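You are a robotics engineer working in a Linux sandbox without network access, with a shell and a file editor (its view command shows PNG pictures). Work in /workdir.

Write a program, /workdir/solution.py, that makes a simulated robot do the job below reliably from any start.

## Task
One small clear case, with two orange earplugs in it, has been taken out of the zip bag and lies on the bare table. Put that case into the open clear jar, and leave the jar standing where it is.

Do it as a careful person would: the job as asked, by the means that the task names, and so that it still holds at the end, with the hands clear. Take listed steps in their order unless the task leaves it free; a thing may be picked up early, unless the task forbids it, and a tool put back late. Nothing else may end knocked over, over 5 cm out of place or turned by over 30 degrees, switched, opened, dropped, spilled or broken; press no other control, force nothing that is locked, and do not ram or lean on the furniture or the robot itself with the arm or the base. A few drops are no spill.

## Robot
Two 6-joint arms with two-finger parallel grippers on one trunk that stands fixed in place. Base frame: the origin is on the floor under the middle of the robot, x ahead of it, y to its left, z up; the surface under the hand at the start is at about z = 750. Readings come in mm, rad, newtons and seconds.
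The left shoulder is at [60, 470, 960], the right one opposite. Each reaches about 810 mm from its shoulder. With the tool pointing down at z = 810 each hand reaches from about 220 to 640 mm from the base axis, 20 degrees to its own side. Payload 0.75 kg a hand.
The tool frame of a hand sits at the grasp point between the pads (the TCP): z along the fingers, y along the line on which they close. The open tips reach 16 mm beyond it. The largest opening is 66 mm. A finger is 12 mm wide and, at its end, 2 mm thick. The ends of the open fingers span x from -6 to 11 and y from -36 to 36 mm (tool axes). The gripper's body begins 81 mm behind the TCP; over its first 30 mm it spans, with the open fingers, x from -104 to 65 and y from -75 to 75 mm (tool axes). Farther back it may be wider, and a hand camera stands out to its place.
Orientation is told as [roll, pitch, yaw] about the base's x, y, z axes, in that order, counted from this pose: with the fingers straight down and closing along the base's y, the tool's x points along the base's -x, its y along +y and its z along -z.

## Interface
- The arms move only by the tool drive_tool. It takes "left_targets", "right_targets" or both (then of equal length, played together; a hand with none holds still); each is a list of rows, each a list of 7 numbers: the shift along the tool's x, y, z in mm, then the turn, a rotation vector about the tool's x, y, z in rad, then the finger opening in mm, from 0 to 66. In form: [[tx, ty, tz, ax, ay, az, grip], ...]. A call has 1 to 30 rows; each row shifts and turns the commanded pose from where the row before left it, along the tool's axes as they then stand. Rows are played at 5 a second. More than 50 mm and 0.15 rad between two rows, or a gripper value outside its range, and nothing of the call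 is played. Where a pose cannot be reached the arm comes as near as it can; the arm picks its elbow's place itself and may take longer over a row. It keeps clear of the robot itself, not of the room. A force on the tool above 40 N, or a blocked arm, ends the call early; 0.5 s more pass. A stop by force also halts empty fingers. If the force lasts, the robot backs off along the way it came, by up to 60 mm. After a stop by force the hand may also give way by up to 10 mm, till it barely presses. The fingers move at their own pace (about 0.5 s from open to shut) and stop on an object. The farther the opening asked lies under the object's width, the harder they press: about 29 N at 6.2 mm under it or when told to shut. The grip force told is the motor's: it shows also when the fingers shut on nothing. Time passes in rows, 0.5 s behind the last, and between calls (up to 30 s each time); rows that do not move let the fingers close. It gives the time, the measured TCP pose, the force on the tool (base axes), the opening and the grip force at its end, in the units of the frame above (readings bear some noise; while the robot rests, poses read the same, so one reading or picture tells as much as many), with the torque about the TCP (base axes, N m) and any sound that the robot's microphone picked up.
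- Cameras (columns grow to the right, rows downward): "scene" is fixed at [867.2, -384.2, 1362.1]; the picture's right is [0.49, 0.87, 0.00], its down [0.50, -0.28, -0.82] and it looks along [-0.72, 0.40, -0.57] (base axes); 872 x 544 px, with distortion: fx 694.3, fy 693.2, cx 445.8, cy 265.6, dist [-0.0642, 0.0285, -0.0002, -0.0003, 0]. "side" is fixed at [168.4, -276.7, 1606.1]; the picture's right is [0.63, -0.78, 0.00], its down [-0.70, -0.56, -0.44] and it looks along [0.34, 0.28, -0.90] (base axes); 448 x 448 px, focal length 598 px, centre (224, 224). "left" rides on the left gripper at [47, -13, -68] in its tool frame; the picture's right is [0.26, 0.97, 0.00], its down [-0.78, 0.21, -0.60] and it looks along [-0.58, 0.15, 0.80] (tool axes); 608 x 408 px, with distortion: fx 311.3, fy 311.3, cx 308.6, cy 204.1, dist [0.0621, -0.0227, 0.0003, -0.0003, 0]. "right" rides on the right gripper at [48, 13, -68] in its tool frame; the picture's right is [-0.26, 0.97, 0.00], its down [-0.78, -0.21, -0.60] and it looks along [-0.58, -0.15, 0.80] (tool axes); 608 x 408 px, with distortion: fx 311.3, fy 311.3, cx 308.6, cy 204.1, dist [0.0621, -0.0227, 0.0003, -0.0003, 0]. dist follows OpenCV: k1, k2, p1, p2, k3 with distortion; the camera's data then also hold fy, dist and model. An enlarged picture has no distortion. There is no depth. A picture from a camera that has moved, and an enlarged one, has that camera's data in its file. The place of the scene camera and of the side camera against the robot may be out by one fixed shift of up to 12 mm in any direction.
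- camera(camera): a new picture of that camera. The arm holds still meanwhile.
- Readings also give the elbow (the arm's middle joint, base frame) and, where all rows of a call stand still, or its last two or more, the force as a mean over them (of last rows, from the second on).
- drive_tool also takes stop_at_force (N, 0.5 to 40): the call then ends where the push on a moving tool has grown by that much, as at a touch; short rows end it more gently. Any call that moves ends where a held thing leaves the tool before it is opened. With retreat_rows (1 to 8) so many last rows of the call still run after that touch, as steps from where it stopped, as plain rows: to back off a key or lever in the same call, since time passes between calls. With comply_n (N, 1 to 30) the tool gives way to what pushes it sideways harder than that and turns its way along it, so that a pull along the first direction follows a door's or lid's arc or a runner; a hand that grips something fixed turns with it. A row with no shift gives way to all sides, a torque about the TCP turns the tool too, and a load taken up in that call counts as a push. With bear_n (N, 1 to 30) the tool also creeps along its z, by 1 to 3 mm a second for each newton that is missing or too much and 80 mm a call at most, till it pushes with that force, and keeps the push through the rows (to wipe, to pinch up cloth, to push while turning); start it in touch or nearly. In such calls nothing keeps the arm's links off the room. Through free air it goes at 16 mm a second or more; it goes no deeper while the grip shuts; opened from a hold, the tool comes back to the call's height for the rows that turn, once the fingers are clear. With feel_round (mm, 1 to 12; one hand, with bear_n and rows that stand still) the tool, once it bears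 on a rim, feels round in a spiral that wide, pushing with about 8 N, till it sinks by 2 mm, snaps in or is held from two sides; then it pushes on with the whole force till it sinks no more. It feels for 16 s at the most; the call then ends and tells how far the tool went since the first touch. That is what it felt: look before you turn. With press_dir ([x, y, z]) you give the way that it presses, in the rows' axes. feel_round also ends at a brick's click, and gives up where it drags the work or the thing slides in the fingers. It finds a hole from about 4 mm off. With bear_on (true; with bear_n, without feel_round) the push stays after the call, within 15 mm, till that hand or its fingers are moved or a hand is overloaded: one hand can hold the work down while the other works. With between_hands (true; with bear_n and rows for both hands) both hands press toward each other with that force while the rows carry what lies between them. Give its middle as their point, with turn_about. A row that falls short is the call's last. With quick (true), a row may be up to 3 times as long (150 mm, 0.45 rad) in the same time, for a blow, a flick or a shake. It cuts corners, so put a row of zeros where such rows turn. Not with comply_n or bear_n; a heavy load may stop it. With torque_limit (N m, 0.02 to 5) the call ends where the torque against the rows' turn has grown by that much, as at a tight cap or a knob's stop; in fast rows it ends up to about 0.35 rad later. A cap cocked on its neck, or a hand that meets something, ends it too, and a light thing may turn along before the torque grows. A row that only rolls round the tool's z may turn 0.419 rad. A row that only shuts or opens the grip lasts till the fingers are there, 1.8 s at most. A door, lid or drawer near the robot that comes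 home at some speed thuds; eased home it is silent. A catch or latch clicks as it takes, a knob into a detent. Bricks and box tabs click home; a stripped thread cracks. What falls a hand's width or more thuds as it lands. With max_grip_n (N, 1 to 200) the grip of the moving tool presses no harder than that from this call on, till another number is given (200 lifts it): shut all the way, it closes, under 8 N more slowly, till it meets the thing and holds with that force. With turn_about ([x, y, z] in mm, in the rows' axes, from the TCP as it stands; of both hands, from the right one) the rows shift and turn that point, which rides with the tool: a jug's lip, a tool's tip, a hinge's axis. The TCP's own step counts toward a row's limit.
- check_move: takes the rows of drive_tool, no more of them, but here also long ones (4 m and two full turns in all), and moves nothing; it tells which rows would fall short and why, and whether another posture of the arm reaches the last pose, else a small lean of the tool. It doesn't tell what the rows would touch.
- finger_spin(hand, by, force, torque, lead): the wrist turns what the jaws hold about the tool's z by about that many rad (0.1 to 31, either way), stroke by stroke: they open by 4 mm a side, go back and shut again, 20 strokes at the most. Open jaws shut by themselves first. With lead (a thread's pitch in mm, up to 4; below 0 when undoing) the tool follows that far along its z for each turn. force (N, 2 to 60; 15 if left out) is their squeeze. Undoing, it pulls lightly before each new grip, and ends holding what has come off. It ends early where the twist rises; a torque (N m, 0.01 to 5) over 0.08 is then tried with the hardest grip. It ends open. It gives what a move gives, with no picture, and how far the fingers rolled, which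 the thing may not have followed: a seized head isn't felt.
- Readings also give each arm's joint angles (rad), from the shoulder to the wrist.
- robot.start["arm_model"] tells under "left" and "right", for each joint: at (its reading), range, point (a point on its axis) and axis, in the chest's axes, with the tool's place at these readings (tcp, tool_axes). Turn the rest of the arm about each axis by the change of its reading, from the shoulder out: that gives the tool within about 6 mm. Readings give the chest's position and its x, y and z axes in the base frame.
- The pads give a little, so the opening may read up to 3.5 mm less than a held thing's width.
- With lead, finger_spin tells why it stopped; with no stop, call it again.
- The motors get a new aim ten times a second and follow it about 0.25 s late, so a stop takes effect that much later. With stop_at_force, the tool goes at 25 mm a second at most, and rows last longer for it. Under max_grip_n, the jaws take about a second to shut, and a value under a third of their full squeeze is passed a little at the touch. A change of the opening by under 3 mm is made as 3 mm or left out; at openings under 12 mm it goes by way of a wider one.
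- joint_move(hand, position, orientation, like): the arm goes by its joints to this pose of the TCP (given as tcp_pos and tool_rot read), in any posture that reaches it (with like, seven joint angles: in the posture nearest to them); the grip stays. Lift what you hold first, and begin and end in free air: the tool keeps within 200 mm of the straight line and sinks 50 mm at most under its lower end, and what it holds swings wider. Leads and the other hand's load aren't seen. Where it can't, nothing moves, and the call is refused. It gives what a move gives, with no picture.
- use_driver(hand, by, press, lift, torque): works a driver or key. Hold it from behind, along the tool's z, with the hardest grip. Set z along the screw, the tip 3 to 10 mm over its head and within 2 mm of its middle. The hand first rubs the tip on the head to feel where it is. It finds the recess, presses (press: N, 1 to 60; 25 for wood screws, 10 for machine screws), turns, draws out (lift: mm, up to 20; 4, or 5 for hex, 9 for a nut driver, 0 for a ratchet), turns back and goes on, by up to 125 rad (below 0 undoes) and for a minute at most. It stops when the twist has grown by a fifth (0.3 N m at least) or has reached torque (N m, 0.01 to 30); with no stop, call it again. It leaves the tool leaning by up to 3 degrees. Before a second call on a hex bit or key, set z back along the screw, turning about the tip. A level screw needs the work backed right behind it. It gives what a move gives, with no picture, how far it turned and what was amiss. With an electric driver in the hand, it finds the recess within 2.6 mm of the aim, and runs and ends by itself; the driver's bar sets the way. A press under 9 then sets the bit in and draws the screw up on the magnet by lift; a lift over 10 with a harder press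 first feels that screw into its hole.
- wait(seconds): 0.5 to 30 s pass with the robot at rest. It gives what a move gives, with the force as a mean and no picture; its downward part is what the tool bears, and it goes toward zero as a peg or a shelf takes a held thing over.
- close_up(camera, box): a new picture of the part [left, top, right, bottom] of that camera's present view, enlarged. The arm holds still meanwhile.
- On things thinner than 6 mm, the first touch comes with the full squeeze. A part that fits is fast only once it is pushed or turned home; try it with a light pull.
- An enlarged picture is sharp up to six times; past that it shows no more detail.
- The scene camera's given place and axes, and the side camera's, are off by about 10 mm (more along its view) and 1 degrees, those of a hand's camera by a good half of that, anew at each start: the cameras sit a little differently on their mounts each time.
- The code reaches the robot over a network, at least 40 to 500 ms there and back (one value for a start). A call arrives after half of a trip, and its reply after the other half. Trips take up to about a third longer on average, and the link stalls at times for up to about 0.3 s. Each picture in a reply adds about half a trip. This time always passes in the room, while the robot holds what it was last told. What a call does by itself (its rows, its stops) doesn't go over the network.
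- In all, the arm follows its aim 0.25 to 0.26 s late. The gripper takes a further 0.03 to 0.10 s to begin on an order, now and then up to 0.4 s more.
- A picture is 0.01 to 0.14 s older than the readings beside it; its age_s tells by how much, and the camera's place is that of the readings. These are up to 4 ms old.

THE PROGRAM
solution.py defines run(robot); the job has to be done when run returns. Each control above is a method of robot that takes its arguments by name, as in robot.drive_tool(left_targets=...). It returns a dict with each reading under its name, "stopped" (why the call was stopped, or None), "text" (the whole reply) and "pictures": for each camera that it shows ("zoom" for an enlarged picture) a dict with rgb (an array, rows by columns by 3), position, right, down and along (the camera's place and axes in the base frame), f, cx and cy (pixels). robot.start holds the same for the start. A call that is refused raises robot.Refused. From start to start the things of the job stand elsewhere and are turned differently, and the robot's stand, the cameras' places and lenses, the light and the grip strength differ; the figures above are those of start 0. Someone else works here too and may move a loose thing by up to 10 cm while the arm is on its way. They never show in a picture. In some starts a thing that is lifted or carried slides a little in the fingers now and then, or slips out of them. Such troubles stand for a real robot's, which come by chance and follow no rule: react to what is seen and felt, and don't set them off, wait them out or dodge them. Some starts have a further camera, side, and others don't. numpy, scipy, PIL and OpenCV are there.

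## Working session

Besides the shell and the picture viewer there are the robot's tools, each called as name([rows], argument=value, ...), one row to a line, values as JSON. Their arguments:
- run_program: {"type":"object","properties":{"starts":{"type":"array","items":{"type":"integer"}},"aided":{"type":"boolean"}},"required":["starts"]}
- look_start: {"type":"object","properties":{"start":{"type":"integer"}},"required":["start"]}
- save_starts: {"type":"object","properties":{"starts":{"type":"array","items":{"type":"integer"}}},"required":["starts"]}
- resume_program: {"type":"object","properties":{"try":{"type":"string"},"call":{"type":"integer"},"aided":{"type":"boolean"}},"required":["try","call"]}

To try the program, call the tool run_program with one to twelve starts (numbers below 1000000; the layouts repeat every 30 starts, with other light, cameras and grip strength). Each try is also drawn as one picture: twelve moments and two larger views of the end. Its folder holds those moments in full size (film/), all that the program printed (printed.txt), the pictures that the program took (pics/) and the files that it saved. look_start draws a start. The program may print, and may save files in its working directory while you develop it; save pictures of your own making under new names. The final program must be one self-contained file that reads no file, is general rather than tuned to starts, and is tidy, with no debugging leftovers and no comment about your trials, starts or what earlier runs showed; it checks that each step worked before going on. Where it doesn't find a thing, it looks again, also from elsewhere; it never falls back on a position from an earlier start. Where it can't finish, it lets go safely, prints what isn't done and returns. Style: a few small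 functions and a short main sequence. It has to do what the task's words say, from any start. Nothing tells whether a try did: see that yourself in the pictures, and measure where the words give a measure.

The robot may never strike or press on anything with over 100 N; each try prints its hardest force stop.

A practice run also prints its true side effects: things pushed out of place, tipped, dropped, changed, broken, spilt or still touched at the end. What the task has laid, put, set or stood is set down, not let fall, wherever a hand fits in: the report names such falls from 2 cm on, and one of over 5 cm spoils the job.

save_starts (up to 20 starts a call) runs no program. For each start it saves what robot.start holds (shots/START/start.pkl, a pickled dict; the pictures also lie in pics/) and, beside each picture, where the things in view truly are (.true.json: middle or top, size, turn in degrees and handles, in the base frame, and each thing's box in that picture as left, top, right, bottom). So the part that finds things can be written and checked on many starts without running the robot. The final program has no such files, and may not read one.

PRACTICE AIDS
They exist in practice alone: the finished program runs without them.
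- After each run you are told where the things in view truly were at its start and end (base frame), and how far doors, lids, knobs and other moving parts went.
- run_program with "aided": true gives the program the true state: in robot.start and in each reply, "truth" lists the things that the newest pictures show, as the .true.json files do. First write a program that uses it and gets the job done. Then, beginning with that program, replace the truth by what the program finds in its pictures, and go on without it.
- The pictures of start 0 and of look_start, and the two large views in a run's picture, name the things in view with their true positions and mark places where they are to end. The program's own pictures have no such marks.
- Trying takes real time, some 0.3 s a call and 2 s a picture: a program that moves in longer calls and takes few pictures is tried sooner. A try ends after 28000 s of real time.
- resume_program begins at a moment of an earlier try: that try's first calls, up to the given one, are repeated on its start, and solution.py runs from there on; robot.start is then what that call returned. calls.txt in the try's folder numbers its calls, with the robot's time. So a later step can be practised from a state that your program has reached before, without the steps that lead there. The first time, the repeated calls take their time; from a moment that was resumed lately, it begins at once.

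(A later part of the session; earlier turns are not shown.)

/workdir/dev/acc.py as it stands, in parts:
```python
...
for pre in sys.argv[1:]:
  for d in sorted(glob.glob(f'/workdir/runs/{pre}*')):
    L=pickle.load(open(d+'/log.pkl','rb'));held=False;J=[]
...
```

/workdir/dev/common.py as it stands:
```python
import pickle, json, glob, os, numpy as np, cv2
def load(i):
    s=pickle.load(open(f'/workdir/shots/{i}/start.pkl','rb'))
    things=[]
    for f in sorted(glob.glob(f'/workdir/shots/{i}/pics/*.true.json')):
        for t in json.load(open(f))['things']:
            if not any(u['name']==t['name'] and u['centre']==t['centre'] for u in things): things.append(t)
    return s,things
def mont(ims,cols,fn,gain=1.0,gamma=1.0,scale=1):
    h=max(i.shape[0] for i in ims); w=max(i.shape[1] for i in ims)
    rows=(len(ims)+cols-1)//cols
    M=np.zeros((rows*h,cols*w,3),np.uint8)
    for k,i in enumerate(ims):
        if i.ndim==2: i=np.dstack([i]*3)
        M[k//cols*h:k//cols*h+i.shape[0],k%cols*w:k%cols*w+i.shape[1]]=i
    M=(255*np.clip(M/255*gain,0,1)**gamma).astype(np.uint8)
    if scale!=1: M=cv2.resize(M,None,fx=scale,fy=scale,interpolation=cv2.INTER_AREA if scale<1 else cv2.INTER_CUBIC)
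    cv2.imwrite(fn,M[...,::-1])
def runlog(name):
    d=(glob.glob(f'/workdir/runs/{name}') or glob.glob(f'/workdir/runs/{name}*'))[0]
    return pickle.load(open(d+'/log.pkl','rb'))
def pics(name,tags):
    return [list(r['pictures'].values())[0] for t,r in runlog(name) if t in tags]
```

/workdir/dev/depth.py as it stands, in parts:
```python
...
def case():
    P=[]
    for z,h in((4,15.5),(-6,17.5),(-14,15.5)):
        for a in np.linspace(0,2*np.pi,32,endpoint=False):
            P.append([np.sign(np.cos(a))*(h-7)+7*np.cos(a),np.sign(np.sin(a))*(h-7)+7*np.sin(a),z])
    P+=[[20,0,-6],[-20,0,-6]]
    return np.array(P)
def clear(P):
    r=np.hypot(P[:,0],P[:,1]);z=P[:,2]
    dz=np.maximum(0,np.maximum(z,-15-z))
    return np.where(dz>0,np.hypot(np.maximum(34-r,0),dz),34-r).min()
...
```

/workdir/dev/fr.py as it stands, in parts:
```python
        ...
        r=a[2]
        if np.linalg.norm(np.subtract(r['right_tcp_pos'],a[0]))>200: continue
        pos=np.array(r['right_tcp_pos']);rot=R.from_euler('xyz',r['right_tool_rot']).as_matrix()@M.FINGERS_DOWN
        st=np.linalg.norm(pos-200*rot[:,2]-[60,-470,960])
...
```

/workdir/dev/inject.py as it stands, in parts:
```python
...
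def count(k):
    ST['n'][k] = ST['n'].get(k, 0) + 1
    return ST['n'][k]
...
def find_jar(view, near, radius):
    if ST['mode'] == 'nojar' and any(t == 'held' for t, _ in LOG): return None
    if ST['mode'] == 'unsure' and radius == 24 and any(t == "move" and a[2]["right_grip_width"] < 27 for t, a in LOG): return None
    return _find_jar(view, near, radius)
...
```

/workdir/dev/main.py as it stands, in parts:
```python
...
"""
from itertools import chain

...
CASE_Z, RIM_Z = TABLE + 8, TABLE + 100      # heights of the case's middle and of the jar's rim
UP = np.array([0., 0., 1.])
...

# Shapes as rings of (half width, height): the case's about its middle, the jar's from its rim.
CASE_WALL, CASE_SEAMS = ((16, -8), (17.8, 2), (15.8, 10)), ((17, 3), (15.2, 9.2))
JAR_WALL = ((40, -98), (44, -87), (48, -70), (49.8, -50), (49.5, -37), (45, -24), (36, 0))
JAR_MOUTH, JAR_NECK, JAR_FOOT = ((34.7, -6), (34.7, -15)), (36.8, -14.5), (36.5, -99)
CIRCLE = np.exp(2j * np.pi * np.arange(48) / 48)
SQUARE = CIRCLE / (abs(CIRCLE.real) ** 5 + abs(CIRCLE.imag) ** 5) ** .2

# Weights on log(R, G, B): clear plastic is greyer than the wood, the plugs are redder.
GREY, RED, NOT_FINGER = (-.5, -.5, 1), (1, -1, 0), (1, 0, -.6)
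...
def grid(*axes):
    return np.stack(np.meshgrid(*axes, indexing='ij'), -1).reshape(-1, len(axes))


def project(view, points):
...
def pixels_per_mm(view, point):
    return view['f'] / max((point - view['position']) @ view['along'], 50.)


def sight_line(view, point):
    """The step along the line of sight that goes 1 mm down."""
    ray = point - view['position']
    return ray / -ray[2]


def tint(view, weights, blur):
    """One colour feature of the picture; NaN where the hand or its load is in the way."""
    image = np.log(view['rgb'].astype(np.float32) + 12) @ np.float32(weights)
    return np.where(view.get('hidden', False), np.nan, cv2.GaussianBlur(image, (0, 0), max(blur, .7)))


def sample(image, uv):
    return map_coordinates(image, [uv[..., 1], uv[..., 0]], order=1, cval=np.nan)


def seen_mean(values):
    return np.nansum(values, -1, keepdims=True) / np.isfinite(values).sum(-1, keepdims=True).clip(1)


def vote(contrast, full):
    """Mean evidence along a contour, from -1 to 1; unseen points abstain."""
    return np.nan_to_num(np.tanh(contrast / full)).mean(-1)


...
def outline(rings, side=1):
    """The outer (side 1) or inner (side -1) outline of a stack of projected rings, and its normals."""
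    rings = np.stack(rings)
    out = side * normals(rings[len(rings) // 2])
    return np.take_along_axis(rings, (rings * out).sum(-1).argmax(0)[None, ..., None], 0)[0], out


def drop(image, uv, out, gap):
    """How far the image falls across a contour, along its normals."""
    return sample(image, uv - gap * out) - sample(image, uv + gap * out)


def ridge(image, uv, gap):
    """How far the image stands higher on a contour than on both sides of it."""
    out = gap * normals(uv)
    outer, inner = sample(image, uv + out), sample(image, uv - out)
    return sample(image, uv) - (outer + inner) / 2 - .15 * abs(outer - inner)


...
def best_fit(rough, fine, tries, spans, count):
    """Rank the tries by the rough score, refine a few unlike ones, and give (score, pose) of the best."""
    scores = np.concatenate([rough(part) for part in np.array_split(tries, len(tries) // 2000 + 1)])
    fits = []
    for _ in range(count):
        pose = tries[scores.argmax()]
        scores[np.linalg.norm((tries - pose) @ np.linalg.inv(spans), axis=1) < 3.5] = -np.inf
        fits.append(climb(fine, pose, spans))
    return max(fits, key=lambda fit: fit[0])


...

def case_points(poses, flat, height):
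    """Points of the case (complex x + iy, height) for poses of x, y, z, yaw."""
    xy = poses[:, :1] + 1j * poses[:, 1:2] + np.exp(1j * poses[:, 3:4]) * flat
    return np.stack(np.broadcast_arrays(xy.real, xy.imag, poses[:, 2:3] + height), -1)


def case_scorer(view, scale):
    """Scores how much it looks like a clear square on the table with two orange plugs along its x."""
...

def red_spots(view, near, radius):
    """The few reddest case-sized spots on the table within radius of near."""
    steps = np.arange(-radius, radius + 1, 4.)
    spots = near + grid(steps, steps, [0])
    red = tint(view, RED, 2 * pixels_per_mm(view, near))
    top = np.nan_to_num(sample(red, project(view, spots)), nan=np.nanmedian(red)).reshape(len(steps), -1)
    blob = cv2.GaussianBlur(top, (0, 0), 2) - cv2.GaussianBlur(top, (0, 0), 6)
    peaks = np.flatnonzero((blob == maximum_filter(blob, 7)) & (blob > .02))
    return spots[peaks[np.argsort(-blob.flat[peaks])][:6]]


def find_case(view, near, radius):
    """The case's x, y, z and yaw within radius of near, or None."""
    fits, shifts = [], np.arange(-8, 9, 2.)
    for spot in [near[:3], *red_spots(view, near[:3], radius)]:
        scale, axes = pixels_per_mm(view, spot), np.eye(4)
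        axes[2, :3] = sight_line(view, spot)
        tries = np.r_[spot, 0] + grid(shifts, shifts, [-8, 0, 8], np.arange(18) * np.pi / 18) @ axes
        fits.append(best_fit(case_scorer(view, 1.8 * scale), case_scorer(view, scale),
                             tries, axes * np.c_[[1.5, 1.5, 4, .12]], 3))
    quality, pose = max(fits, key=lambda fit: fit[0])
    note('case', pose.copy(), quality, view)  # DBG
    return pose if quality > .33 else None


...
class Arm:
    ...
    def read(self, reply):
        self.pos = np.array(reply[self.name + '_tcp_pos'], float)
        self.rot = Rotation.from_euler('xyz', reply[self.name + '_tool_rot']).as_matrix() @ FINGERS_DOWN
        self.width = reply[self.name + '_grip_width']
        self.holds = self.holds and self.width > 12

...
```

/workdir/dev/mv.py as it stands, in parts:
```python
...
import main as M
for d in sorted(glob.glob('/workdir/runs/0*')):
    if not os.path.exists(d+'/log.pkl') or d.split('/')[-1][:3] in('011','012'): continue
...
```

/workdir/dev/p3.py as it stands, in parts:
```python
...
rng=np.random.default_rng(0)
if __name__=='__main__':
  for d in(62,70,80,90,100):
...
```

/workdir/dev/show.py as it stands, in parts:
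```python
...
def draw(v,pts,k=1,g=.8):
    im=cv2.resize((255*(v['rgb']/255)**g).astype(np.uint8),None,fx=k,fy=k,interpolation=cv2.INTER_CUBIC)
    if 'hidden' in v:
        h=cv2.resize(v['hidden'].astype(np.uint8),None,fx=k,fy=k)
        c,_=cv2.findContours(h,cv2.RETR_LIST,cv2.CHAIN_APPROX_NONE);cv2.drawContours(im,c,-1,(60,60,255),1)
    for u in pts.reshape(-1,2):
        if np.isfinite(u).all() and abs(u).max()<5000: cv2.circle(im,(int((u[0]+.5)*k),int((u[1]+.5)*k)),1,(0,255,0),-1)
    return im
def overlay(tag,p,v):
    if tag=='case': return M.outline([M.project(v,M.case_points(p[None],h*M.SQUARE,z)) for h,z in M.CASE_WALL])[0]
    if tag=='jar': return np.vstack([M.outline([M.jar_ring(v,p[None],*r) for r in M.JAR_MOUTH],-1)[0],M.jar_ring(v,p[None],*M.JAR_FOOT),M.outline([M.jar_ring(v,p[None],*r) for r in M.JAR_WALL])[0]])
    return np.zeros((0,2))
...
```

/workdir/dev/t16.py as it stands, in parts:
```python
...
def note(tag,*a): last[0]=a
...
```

View /workdir/dev/m.png

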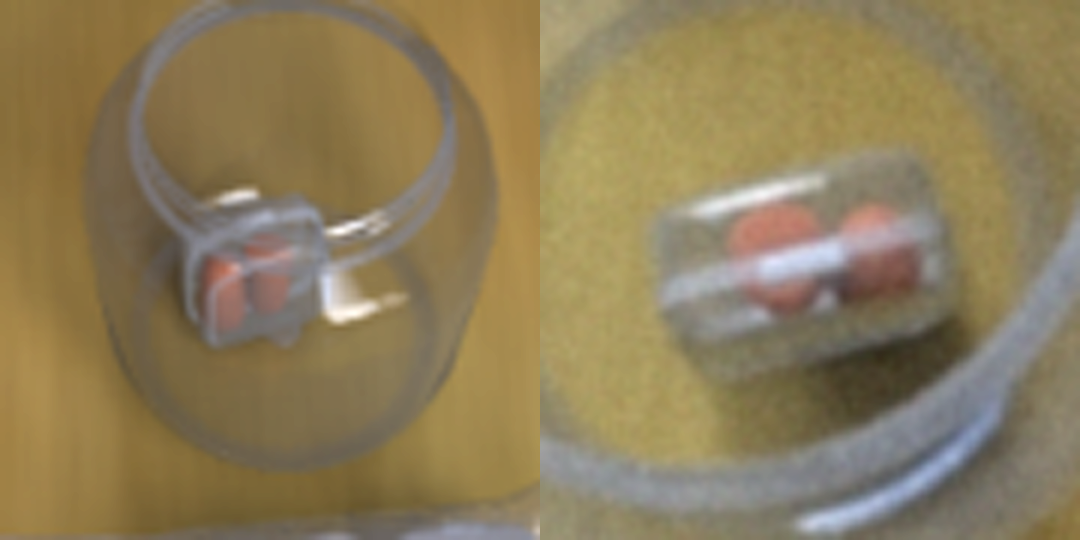

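```bash
cd /workdir/dev && ls ../runs | cut -c1-3 | uniq -c | tr '\n' ' '; python - <<'E'
from common import *
import main as M
ims=[]
for d in sorted(glob.glob('/workdir/runs/0*')):
    n=os.path.basename(d)
    if int(n[:3])>15 or not os.path.exists(d+'/log.pkl'): continue
    try: L=runlog(n)
    except Exception as e: continue
    js=[a for t,a in L if t=='jar']; ij=[a for t,a in L if t=='injar']
    if not ij: continue
    v=[x for x in ij[-1] if isinstance(x,dict)][0]; p=js[-1][0]
    c=M.project(v,np.r_[p[:2]-p[3:]*90,760.]).round().astype(int)
    im=cv2.getRectSubPix(v['rgb'],(100,100),(float(c[0]),float(c[1])))
    im=cv2.resize(im,None,fx=1.8,fy=1.8,interpolation=cv2.INTER_CUBIC)
    cv2.putText(im,n.replace('start',''),(2,175),0,.45,(255,255,255),1)
    ims.append(im)
print(len(ims))
mont(ims,10,'m.png',gain=1.3)
E
```

```text
      1 003       1 004       1 005       1 006       6 007       3 008       8 009      12 010       9 011       2 012       8 013       8 014       8 015       8 016       8 017       1 018       7 019 56
```

View /workdir/dev/m.png

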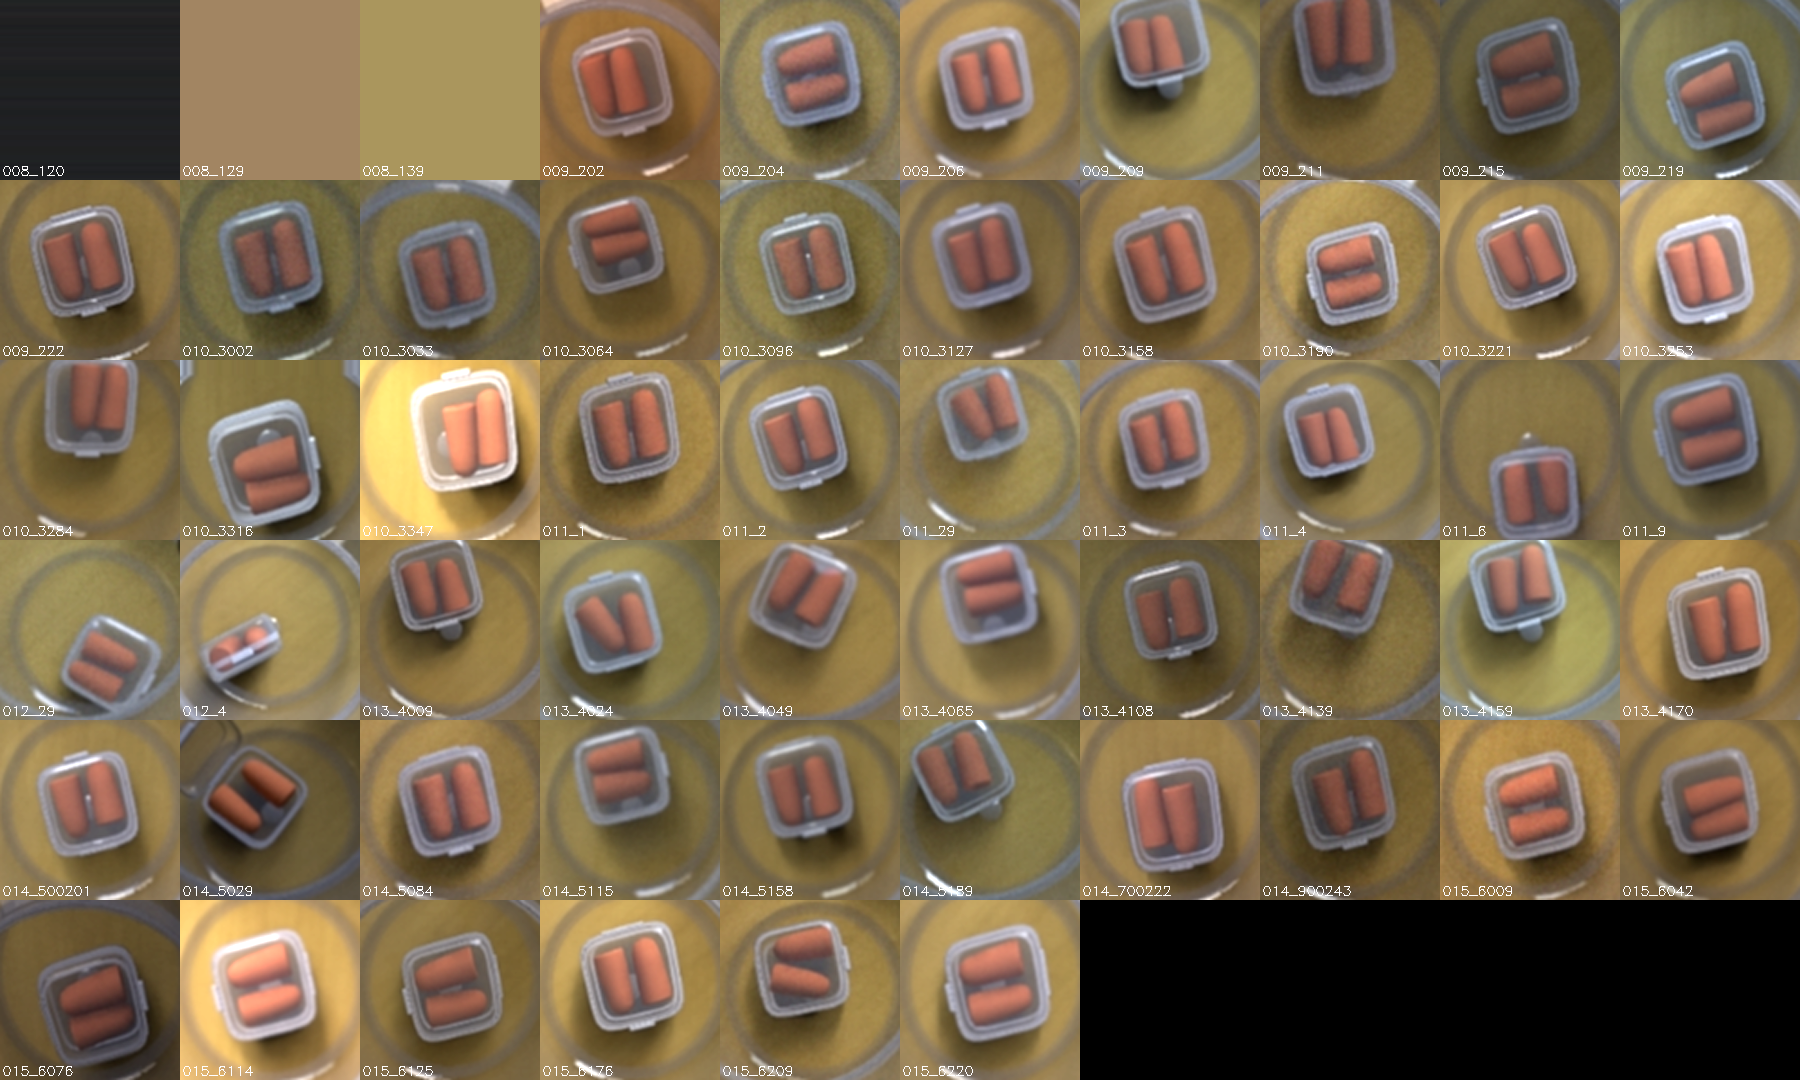

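```bash
cd /workdir/dev && cat > tilt.py <<'E'
import sys
from common import *
import main as M
from scipy.spatial.transform import Rotation as R
def rd(r): return R.from_euler('xyz',r['right_tool_rot']).as_matrix()@M.FINGERS_DOWN
def info(n):
    L=runlog(n); m=None; g=None; out=None
    for t,a in L:
        if t=='move':
            if g is not None and m is not None and 30<m[2]['right_grip_width']<44 and a[2]['right_grip_width']>m[2]['right_grip_width']+4 and m[2]['right_tcp_pos'][2]>840:
                r1=rd(m[2]); up=r1@g.T@M.UP
                out=(np.degrees(np.arccos(up[2])), np.degrees(np.arcsin(-g[2,0])), np.degrees(np.arcsin(-r1[2,0])), m[2]['right_tcp_pos'][2], m[2]['right_grip_width'])
            m=a
        elif t=='held': g=rd(m[2])
    return out
if __name__=='__main__':
  ims=[]
  for pre in sys.argv[1:]:
   for d in sorted(glob.glob(f'/workdir/runs/{pre}*')):
    n=os.path.basename(d); L=runlog(n); o=info(n)
    js=[a for t,a in L if t=='jar']; ij=[a for t,a in L if t=='injar']
    if not ij or o is None: continue
    v=[x for x in ij[-1] if isinstance(x,dict)][0]; p=js[-1][0]
    c=M.project(v,np.r_[p[:2]-p[3:]*90,760.]).round().astype(int)
    im=cv2.resize(cv2.getRectSubPix(v['rgb'],(120,120),(float(c[0]),float(c[1]))),None,fx=1.6,fy=1.6,interpolation=cv2.INTER_CUBIC)
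    cv2.putText(im,n.replace('start',''),(2,187),0,.45,(255,255,255),1)
    cv2.putText(im,'t%.0f g%.0f r%.0f z%.0f'%o[:4],(2,14),0,.45,(255,255,255),1)
    ims.append((o[0],im))
  ims.sort(key=lambda x:x[0])
  mont([i for _,i in ims],10,'m.png',gain=1.3)
E
python tilt.py 009 01[0-5] 018 019
```

```text
(no output)
```

View /workdir/dev/m.png

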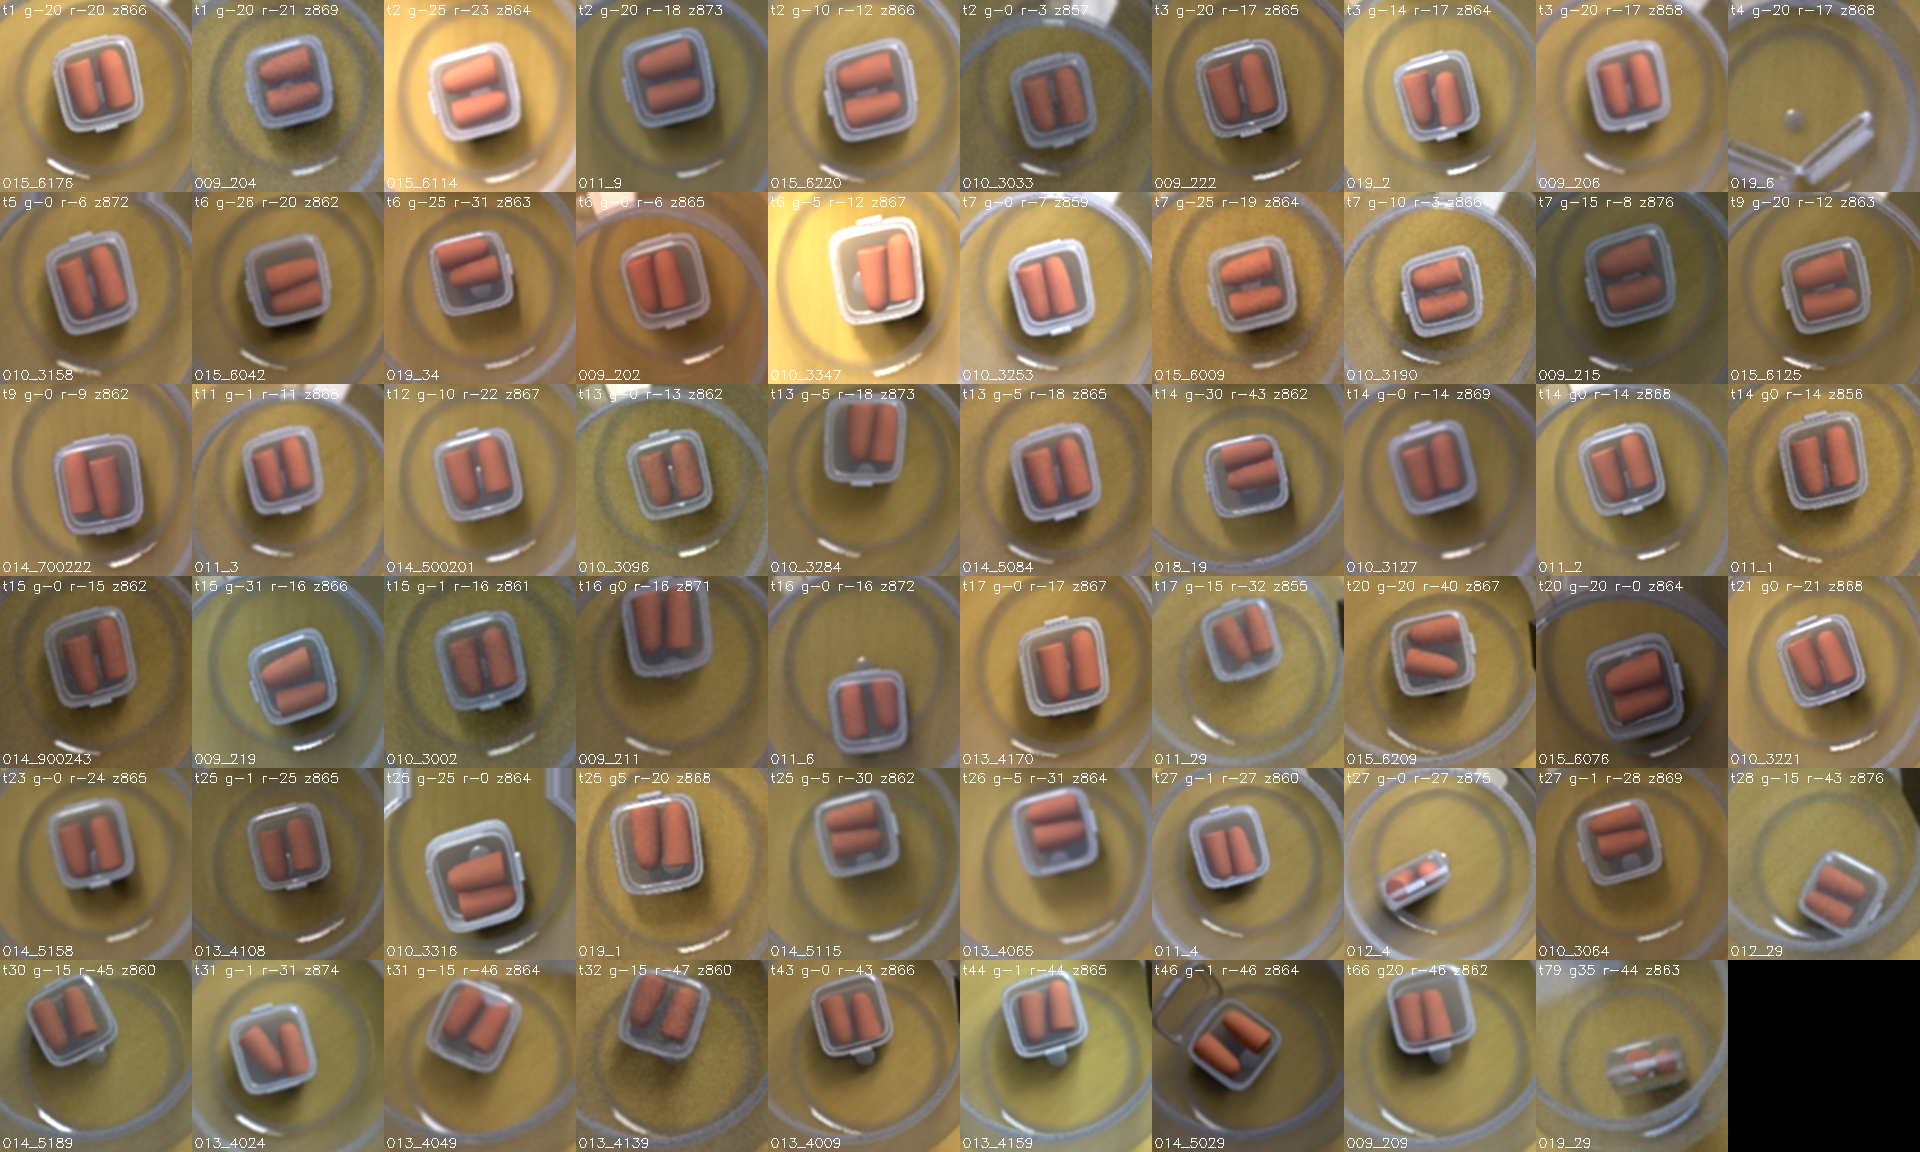

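```bash
cd /workdir/dev && cp main.py main_v4.py && python - <<'E'
s=open('main.py').read()
def rep(a,b,n=1):
    global s
    assert s.count(a)==n,(a,s.count(a))
    s=s.replace(a,b)
rep('''    """Points of the case (complex x + iy, height) for poses of x, y, z, yaw."""
    xy = poses[:, :1] + 1j * poses[:, 1:2] + np.exp(1j * poses[:, 3:4]) * flat
    return np.stack(np.broadcast_arrays(xy.real, xy.imag, poses[:, 2:3] + height), -1)
''','''    """Points of the case (complex x + iy, height) for poses of x, y, z, yaw and breadth.

    The breadth is 1 where it lies flat; on its edge it is half as broad and twice as high.
    """
    x, y, z, yaw, breadth = poses.T[..., None]
    xy = x + 1j * y + np.exp(1j * yaw) * (flat.real + 1j * breadth * flat.imag)
    return np.stack(np.broadcast_arrays(xy.real, xy.imag, z + (height + 8) / breadth - 8), -1)
''')
rep('''    """The case's x, y, z and yaw within radius of near, or None."""
    fits, shifts = [], np.arange(-8, 9, 2.)
    for spot in [near[:3], *red_spots(view, near[:3], radius)]:
        scale, axes = pixels_per_mm(view, spot), np.eye(4)
        axes[2, :3] = sight_line(view, spot)
        tries = np.r_[spot, 0] + grid(shifts, shifts, [-8, 0, 8], np.arange(18) * np.pi / 18) @ axes
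        fits.append(best_fit(case_scorer(view, 1.8 * scale), case_scorer(view, scale),
                             tries, axes * np.c_[[1.5, 1.5, 4, .12]], 3))
''','''    """The case's pose within radius of near, or None."""
    fits, shifts = [], np.arange(-8, 9, 2.)
    for spot, breadth in product([near[:3], *red_spots(view, near[:3], radius)], (1, .52)):
        scale, axes = pixels_per_mm(view, spot), np.eye(4, 5)
        axes[2, :3] = sight_line(view, spot)
        tries = np.r_[spot, 0, breadth] + grid(shifts, shifts, [-8, 0, 8], np.arange(18) * np.pi / 18) @ axes
        fits.append(best_fit(case_scorer(view, 1.8 * scale), case_scorer(view, scale),
                             tries, axes * np.c_[[1.5, 1.5, 4, .12]], 3))
    note('fits', [(round(q, 2), round(p[4], 2)) for q, p in fits], fits)  # DBG
''')
rep("np.linalg.inv(spans)","np.linalg.pinv(spans)")
rep("from itertools import chain","from itertools import chain, product")
open('main.py','w').write(s)
E
cat > edge.py <<'E'
import sys,time
from common import *
import main as M
from show import draw
from multiprocessing import Pool
N=[]
M.note=lambda *a: N.append(a)
def job(a):
    run,k,v,true=a
    N.clear(); t=time.time()
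    hand='hidden' in v
    M.find_case(v,np.r_[true[:2],758.] if hand else np.array([500,0,758.]),140 if hand else 400)
    fits=[x for x in N if x[0]=='fits'][0][2]
    f=max([x for x in fits if x[1][4]>.9],key=lambda x:x[0]); s=max([x for x in fits if x[1][4]<.9],key=lambda x:x[0])
    return run,k,hand,f,s,time.time()-t
if __name__=='__main__':
    jobs=[]
    for run,true in (('016_start3',(464,-274)),('019_start3',(470,-213)),('019_start7',(580,-209))):
        L=runlog(run); k0=[i for i,(t,a) in enumerate(L) if t=='DROPPED'][0]
        ks=[i for i,(t,a) in enumerate(L) if t=='case' and i>k0][:12]
        jobs+=[(run,k,L[k][1][2],true) for k in ks]
    ims=[]
    for (run,k,hand,f,s,t),j in zip(Pool(4).map(job,jobs),jobs):
        v=j[2];c=M.project(v,np.r_[j[3],765.])
        vis=(c>0).all() and (c<v['rgb'].shape[1::-1]).all()
        print(run,k,'H' if hand else 'F','vis' if vis else '---','flat %.2f'%f[0],np.round(f[1][:4],1),'stand %.2f'%s[0],np.round(s[1][:4],1),'%.1fs'%t)
        if vis:
            uv=M.outline([M.project(v,M.case_points(s[1][None],h*M.SQUARE,z)) for h,z in M.CASE_WALL])[0]
            im=draw(v,uv[:,::2],2); im=cv2.getRectSubPix(im,(190,190),(float(2*c[0]),float(2*c[1])))
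            cv2.putText(im,f'{run[-8:]} {k} {f[0]:.2f} {s[0]:.2f}',(2,185),0,.4,(255,255,255),1); ims.append(im)
    mont(ims,9,'m.png',gain=1.2)
E
nproc; OMP_NUM_THREADS=1 python edge.py
```

```text
2
016_start3 34 F vis flat 0.13 [636.7 305.9 761.9   1.7] stand 0.17 [651.2 252.7 762.2   1.7] 11.4s
016_start3 36 H vis flat 0.06 [ 461.9 -151.7  762.6    1.1] stand 0.55 [ 473.7 -288.   754.1    1.3] 5.2s
016_start3 38 H vis flat 0.21 [ 482.4 -287.8  762.1    1.4] stand 0.23 [ 478.8 -281.   759.3    1. ] 6.6s
016_start3 40 H --- flat 0.06 [ 454.6 -287.   761.     1.4] stand 0.45 [ 464.6 -283.4  758.9    1.3] 3.3s
016_start3 42 H vis flat 0.06 [ 4.661e+02 -2.730e+02  7.610e+02 -2.000e-01] stand 0.49 [ 466.1 -288.   757.1    1.4] 7.0s
016_start3 44 H vis flat 0.28 [ 477.9 -289.8  762.     1.3] stand 0.44 [ 472.6 -288.6  752.8    1.4] 3.4s
016_start3 46 H vis flat 0.10 [ 470.5 -287.3  761.5    1.3] stand 0.25 [ 476.9 -285.5  758.5    1.3] 11.8s
016_start3 49 F vis flat 0.40 [ 470.  -275.1  760.9    2.7] stand 0.57 [ 472.  -275.1  760.1    1.2] 11.3s
016_start3 52 H vis flat 0.30 [ 466.1 -279.9  763.6    1.3] stand 0.34 [ 460.2 -278.5  753.5    1.3] 5.1s
016_start3 55 F vis flat 0.13 [636.6 305.9 761.6   1.8] stand 0.15 [651.5 253.3 761.9   1.7] 12.0s
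016_start3 57 H vis flat 0.07 [ 452.1 -143.6  762.1    0.8] stand 0.58 [ 473.5 -287.8  754.7    1.3] 4.9s
016_start3 59 H vis flat 0.20 [ 482.3 -289.3  761.5    1.5] stand 0.20 [ 475.7 -286.3  754.6    1.4] 8.3s
019_start3 43 F vis flat 0.07 [ 186.  -295.4  760.6    3. ] stand 0.09 [ 8.525e+02 -2.400e+02  7.599e+02 -2.000e-01] 11.2s
019_start3 44 F vis flat 0.57 [ 443.1 -199.2  759.1    2.6] stand 0.51 [ 4.474e+02 -2.013e+02  7.602e+02  7.000e-01] 12.0s
019_start3 47 H vis flat 0.06 [ 471.1 -218.8  760.8    2. ] stand 0.07 [ 4.671e+02 -2.174e+02  7.612e+02  7.000e-01] 4.7s
019_start3 52 H vis flat 0.10 [432.2 -77.7 760.4   2.9] stand 0.10 [ 4.318e+02 -7.930e+01  7.610e+02 -3.000e-01] 5.1s
019_start3 54 H vis flat 0.06 [ 458.1 -232.6  761.     2.3] stand 0.11 [ 457.4 -208.   761.3    2.2] 4.8s
019_start3 56 H --- flat 0.23 [ 464.4 -223.8  759.2    0.8] stand 0.22 [ 461.7 -222.5  759.2    0.8] 4.6s
019_start3 58 H vis flat 0.55 [ 457.9 -218.6  756.1    2.3] stand 0.49 [ 463.1 -223.4  757.     0.8] 11.4s
019_start3 62 H vis flat 0.07 [ 473.6 -216.1  760.9    2. ] stand 0.23 [ 4.733e+02 -2.169e+02  7.496e+02  7.000e-01] 4.6s
019_start3 67 H vis flat 0.12 [522.1 -69.2 760.3   2.6] stand 0.15 [511.4 -65.4 759.8   1.4] 9.8s
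019_start3 69 H vis flat 0.14 [ 482.1 -222.5  759.2    2.3] stand 0.13 [ 480.6 -206.1  759.9    2.2] 6.4s
019_start3 73 F vis flat 0.09 [ 185.5 -297.6  761.4    3.1] stand 0.16 [653.8 -32.9 762.4   1.4] 10.8s
019_start3 74 F vis flat 0.57 [ 443.3 -199.2  759.4    2.6] stand 0.50 [ 447.2 -201.2  760.1    0.8] 11.8s
019_start7 42 F vis flat 0.33 [ 571.4 -198.8  761.9    2. ] stand 0.46 [ 576.1 -196.4  759.6    1.9] 10.6s
019_start7 45 H vis flat 0.25 [ 582.  -211.2  757.     2. ] stand 0.24 [ 574.2 -214.7  752.     2. ] 3.2s
019_start7 48 F vis flat 0.31 [ 584.2 -214.1  752.9    2.3] stand 0.63 [ 589.1 -207.5  760.4    2.1] 10.2s
019_start7 51 H --- flat 0.21 [ 574.6 -214.7  760.5    2. ] stand 0.17 [ 5.725e+02 -2.085e+02  7.613e+02  4.000e-01] 4.5s
019_start7 53 H --- flat 0.03 [ 433.7 -115.3  761.3    1.5] stand 0.03 [ 445.8 -117.2  761.3    1.9] 2.7s
019_start7 55 H --- flat 0.03 [ 4.409e+02 -1.049e+02  7.607e+02 -1.000e-01] stand 0.04 [ 440.1 -103.4  760.6    1.6] 2.9s
019_start7 57 H vis flat 0.10 [553.5 -88.7 761.1   2.7] stand 0.11 [ 5.528e+02 -2.354e+02  7.609e+02  4.000e-01] 7.2s
019_start7 59 H vis flat 0.08 [626.6 -91.  760.1   1.6] stand 0.09 [546.  -84.  762.5   2.8] 4.1s
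019_start7 61 H --- flat 0.06 [444.3 -75.6 761.    1.8] stand 0.07 [ 4.420e+02 -8.030e+01  7.603e+02  5.000e-01] 1.4s
019_start7 65 F vis flat 0.34 [ 571.7 -199.   761.7    2. ] stand 0.44 [ 575.9 -196.5  759.7    1.9] 9.8s
019_start7 68 H vis flat 0.30 [ 581.5 -212.6  757.9    2. ] stand 0.23 [ 574.  -216.1  751.5    2. ] 1.6s
019_start7 71 F vis flat 0.30 [ 584.2 -214.2  753.1    2.4] stand 0.62 [ 589.  -207.5  760.4    2.1] 5.6s
```

View /workdir/dev/m.png

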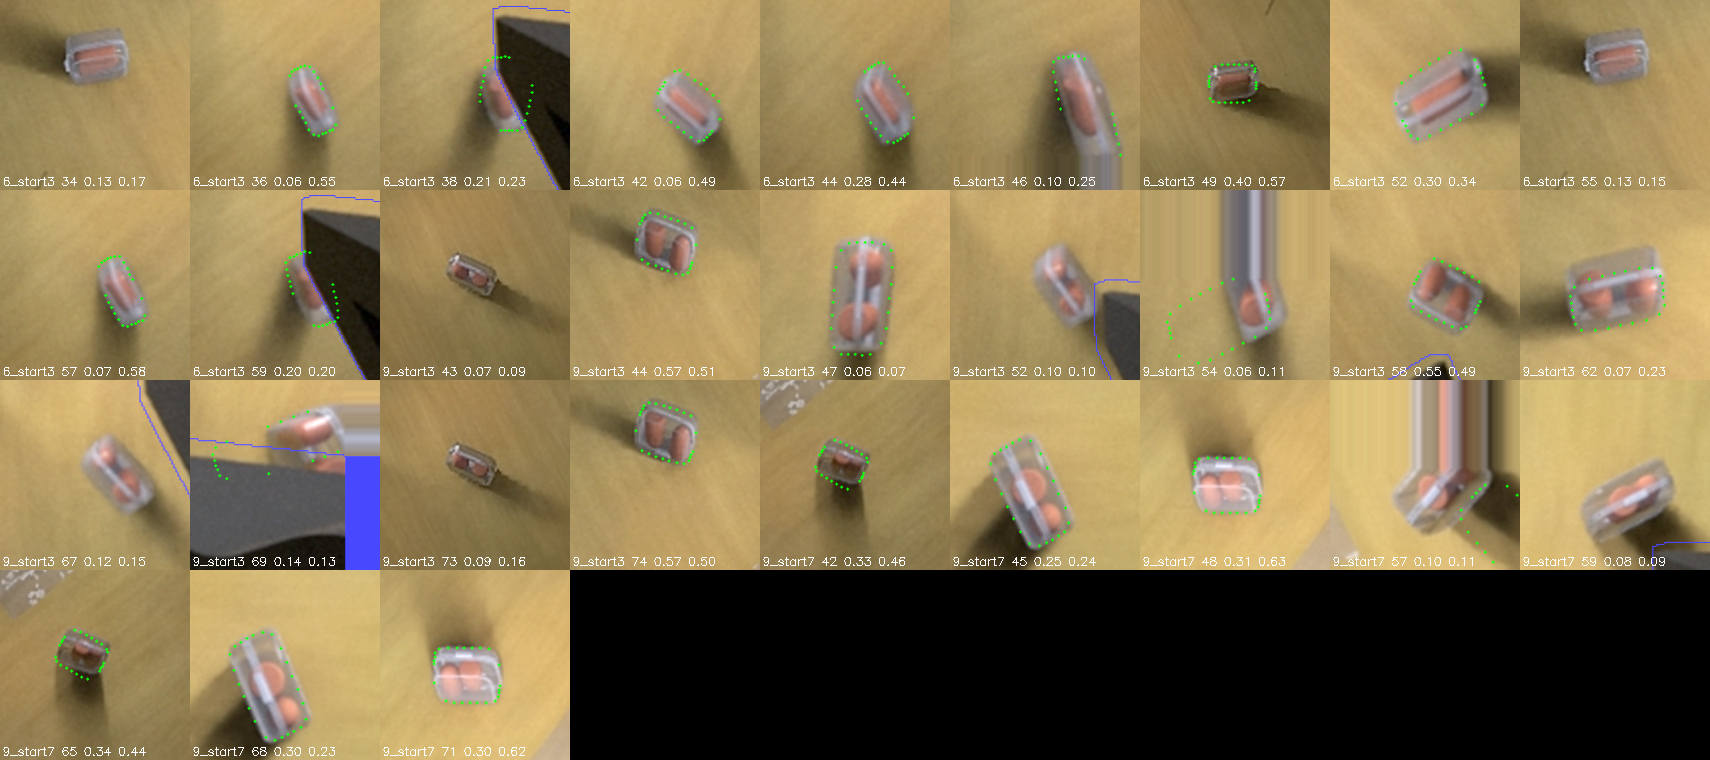

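```bash
cd /workdir/dev && cp main_v4.py main.py && python - <<'E'
s=open('main.py').read()
def rep(a,b,n=1):
    global s
    assert s.count(a)==n,(a,s.count(a))
    s=s.replace(a,b)
rep('''# Shapes as rings of (half width, height): the case's about its middle, the jar's from its rim.
CASE_WALL, CASE_SEAMS = ((16, -8), (17.8, 2), (15.8, 10)), ((17, 3), (15.2, 9.2))
''','''# The jar's shape as rings of (radius, height from its rim).
''')
rep('''SQUARE = CIRCLE / (abs(CIRCLE.real) ** 5 + abs(CIRCLE.imag) ** 5) ** .2
''','''SQUARE = np.c_[CIRCLE.real, CIRCLE.imag] / np.c_[abs(CIRCLE.real) ** 5 + abs(CIRCLE.imag) ** 5] ** .2
''')
a=s.index('def case_points('); b=s.index('def red_spots(')
s=s[:a]+'''def case_ring(half_x, half_y, z):
    return np.insert(SQUARE * [half_x, half_y], 2, z, axis=1)


def case_shape(on_edge):
    """The wall's rings, the seams and the plugs' places, from CASE_Z under the middle of the case."""
    if on_edge:
        return ([case_ring(14, 8, -8), case_ring(17.5, 9, -3), case_ring(17.5, 9, 22), case_ring(14, 8, 27)],
                [case_ring(17, 17, 0)[:, [0, 2, 1]] + 9.5 * UP], grid([-9, -4.5, 0, 4.5, 9], [-3, 3], [0, 6, 12]))
    return ([case_ring(16, 16, -8), case_ring(17.8, 17.8, 2), case_ring(15.8, 15.8, 10)],
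            [case_ring(17, 17, 3), case_ring(15.2, 15.2, 9.2)], grid(np.linspace(-7, 7, 5), [-5.6, 5.6], [0]))


def placed(points, poses):
    """The case's own points at each of these poses of x, y, z and yaw."""
    return points @ Rotation.from_rotvec(-poses[:, 3:4] * UP).as_matrix() + poses[:, None, :3]


def case_scorer(view, scale, on_edge):
    """Scores how much it looks like a clear box on the table with two orange plugs in it."""
    grey, red = tint(view, GREY, .3 * scale), tint(view, RED, .7 * scale)
    (wall, seams, inside), gap = case_shape(on_edge), max(1.2, .7 * scale)

    def score(poses):
        def pixels(points):
            return project(view, placed(points, poses))

        uv, out = outline([pixels(ring) for ring in wall])
        edge = drop(grey, uv, out, gap)
        seam = np.mean([vote(ridge(grey, pixels(ring), 2 * gap), .15) for ring in seams], 0)
        shape = .3 * vote(edge, .08) + .3 * vote(edge, .4) + .4 * seam
        plugs, between = pixels(inside), pixels(inside * [1, 0, 1])
        redder = sample(red, plugs) - seen_mean(sample(red, uv + 4 * gap * out))
        less_grey = seen_mean(sample(grey, uv - gap * out)) - sample(grey, plugs)
        orange = vote(-np.sort(-np.minimum(redder, less_grey))[:, :10], .2)
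        pair = vote(sample(red, plugs) - sample(red, between), .2)
        return shape.clip(0) ** .75 * orange.clip(0) ** .25 + .1 * pair - ((poses[:, 2] - CASE_Z - 3) / 50) ** 2
    return score


'''+s[b:]
rep('''    """The case's x, y, z and yaw within radius of near, or None."""
    fits, shifts = [], np.arange(-8, 9, 2.)
    for spot in [near[:3], *red_spots(view, near[:3], radius)]:
''','''    """The case's x, y, z, yaw and whether it stands on its edge, within radius of near, or None."""
    fits, shifts = [], np.arange(-8, 9, 2.)
    for spot, on_edge in product([near[:3], *red_spots(view, near[:3], radius)], (False, True)):
''')
rep('''        fits.append(best_fit(case_scorer(view, 1.8 * scale), case_scorer(view, scale),
                             tries, axes * np.c_[[1.5, 1.5, 4, .12]], 3))
''','''        quality, pose = best_fit(case_scorer(view, 1.8 * scale, on_edge), case_scorer(view, scale, on_edge),
                                 tries, axes * np.c_[[1.5, 1.5, 4, .12]], 3)
        fits.append((quality, np.r_[pose, on_edge]))
    note('fits', [(round(q, 2), p[4]) for q, p in fits], fits)  # DBG
''')
rep("from itertools import chain","from itertools import chain, product")
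open('main.py','w').write(s)
t=open('edge.py').read()
t=t.replace("x[1][4]>.9","x[1][4]==0").replace("x[1][4]<.9","x[1][4]==1").replace("M.project(v,M.case_points(s[1][None],h*M.SQUARE,z)) for h,z in M.CASE_WALL","M.project(v,M.placed(r,s[1][None])) for r in M.case_shape(True)[0]").replace('Pool(4)','Pool(2)').replace("import sys,time","import sys,time,numpy as np\nnp.set_printoptions(suppress=True)")
t=t.replace("        print(run,k,'H' if hand else 'F','vis' if vis else '---',","        if vis: print(run[-8:],k,'H' if hand else 'F',")
open('edge.py','w').write(t)
t=open('show.py').read()
t=t.replace("M.project(v,M.case_points(p[None],h*M.SQUARE,z)) for h,z in M.CASE_WALL","M.project(v,M.placed(r,p[None])) for r in M.case_shape(len(p)>4 and p[4])[0]")
open('show.py','w').write(t)
E
OMP_NUM_THREADS=1 python edge.py
```

```text
6_start3 34 F flat 0.13 [636.7 305.8 761.9   1.7] stand 0.26 [636.2 307.1 761.6   1.8] 5.7s
6_start3 36 H flat 0.06 [ 461.9 -151.7  762.6    1.1] stand 0.59 [ 474.4 -286.5  758.2    1.2] 2.4s
6_start3 38 H flat 0.21 [ 482.4 -287.8  762.2    1.4] stand 0.30 [ 476.3 -283.4  758.     1.4] 3.2s
6_start3 42 H flat 0.06 [ 466.1 -273.   761.     3. ] stand 0.60 [ 465.6 -288.2  757.6    1.3] 3.1s
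6_start3 44 H flat 0.28 [ 477.9 -289.8  762.     1.3] stand 0.58 [ 473.4 -288.2  755.9    1.4] 1.6s
6_start3 46 H flat 0.10 [ 470.5 -287.2  761.7    1.3] stand 0.36 [ 477.9 -282.4  760.8    1.2] 5.5s
6_start3 49 F flat 0.40 [ 470.  -275.1  760.9    2.7] stand 0.62 [ 474.2 -276.5  760.7    1.2] 5.3s
6_start3 52 H flat 0.30 [ 466.1 -279.9  763.6    1.3] stand 0.57 [ 461.5 -279.2  758.8    1.3] 2.3s
6_start3 55 F flat 0.13 [636.6 305.9 761.6   1.8] stand 0.25 [634.8 312.4 761.4   1.8] 5.2s
6_start3 57 H flat 0.07 [ 452.1 -143.6  762.1    0.8] stand 0.61 [ 474.1 -286.7  758.4    1.2] 2.3s
6_start3 59 H flat 0.20 [ 482.3 -289.3  761.4    1.5] stand 0.29 [ 475.5 -283.9  758.     1.5] 3.8s
9_start3 43 F flat 0.07 [ 186.  -295.4  760.6    3. ] stand 0.12 [ 656.  -127.1  760.9   -0.1] 5.0s
9_start3 44 F flat 0.57 [ 443.1 -199.2  759.1    2.6] stand 0.61 [ 446.7 -200.5  762.     0.7] 5.1s
9_start3 47 H flat 0.06 [ 471.1 -218.8  760.7    2. ] stand 0.52 [ 467.9 -217.   756.4    0.7] 2.2s
9_start3 52 H flat 0.10 [432.2 -77.7 760.6   2.9] stand 0.53 [ 469.1 -221.9  755.8    0.7] 2.3s
9_start3 54 H flat 0.06 [ 458.1 -232.6  761.     2.3] stand 0.16 [ 470.  -213.6  760.5    0.6] 2.1s
9_start3 58 H flat 0.55 [ 457.9 -218.6  756.1    2.3] stand 0.57 [ 463.5 -223.6  759.6    1. ] 5.1s
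9_start3 62 H flat 0.07 [ 473.6 -216.1  760.9    2. ] stand 0.47 [ 473.6 -218.   753.9    0.7] 2.0s
9_start3 67 H flat 0.12 [522.2 -69.3 760.3   2.6] stand 0.56 [ 469.4 -222.5  756.3    0.7] 4.3s
9_start3 69 H flat 0.14 [ 478.4 -217.5  758.9    2.4] stand 0.18 [ 478.6 -217.7  757.5    0.5] 2.8s
9_start3 73 F flat 0.09 [ 185.5 -297.6  761.4    3.1] stand 0.14 [ 185.2 -300.2  761.5   -0.2] 4.7s
9_start3 74 F flat 0.57 [ 443.3 -199.2  759.4    2.6] stand 0.62 [ 446.6 -200.4  762.     0.7] 4.9s
9_start7 42 F flat 0.33 [ 571.4 -198.8  761.9    2. ] stand 0.62 [ 576.6 -195.7  760.3    1.9] 4.7s
9_start7 45 H flat 0.25 [ 582.  -211.2  757.     2. ] stand 0.53 [ 574.6 -215.4  757.6    2. ] 1.5s
9_start7 48 F flat 0.31 [ 584.2 -214.1  753.     2.3] stand 0.65 [ 588.5 -207.6  760.7    2.1] 5.3s
9_start7 57 H flat 0.10 [553.5 -88.7 761.    2.7] stand 0.35 [ 574.1 -217.7  762.6    1.9] 3.4s
9_start7 59 H flat 0.08 [626.6 -91.  760.1   1.6] stand 0.37 [ 568.6 -213.8  753.7    2. ] 2.9s
9_start7 65 F flat 0.34 [ 571.6 -199.   761.8    2. ] stand 0.62 [ 576.4 -196.1  759.9    1.8] 4.8s
9_start7 68 H flat 0.30 [ 581.5 -212.6  757.9    2. ] stand 0.47 [ 574.3 -216.7  757.3    2. ] 1.4s
9_start7 71 F flat 0.30 [ 584.2 -214.2  753.2    2.4] stand 0.64 [ 588.5 -207.5  760.7    2.1] 4.9s
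```

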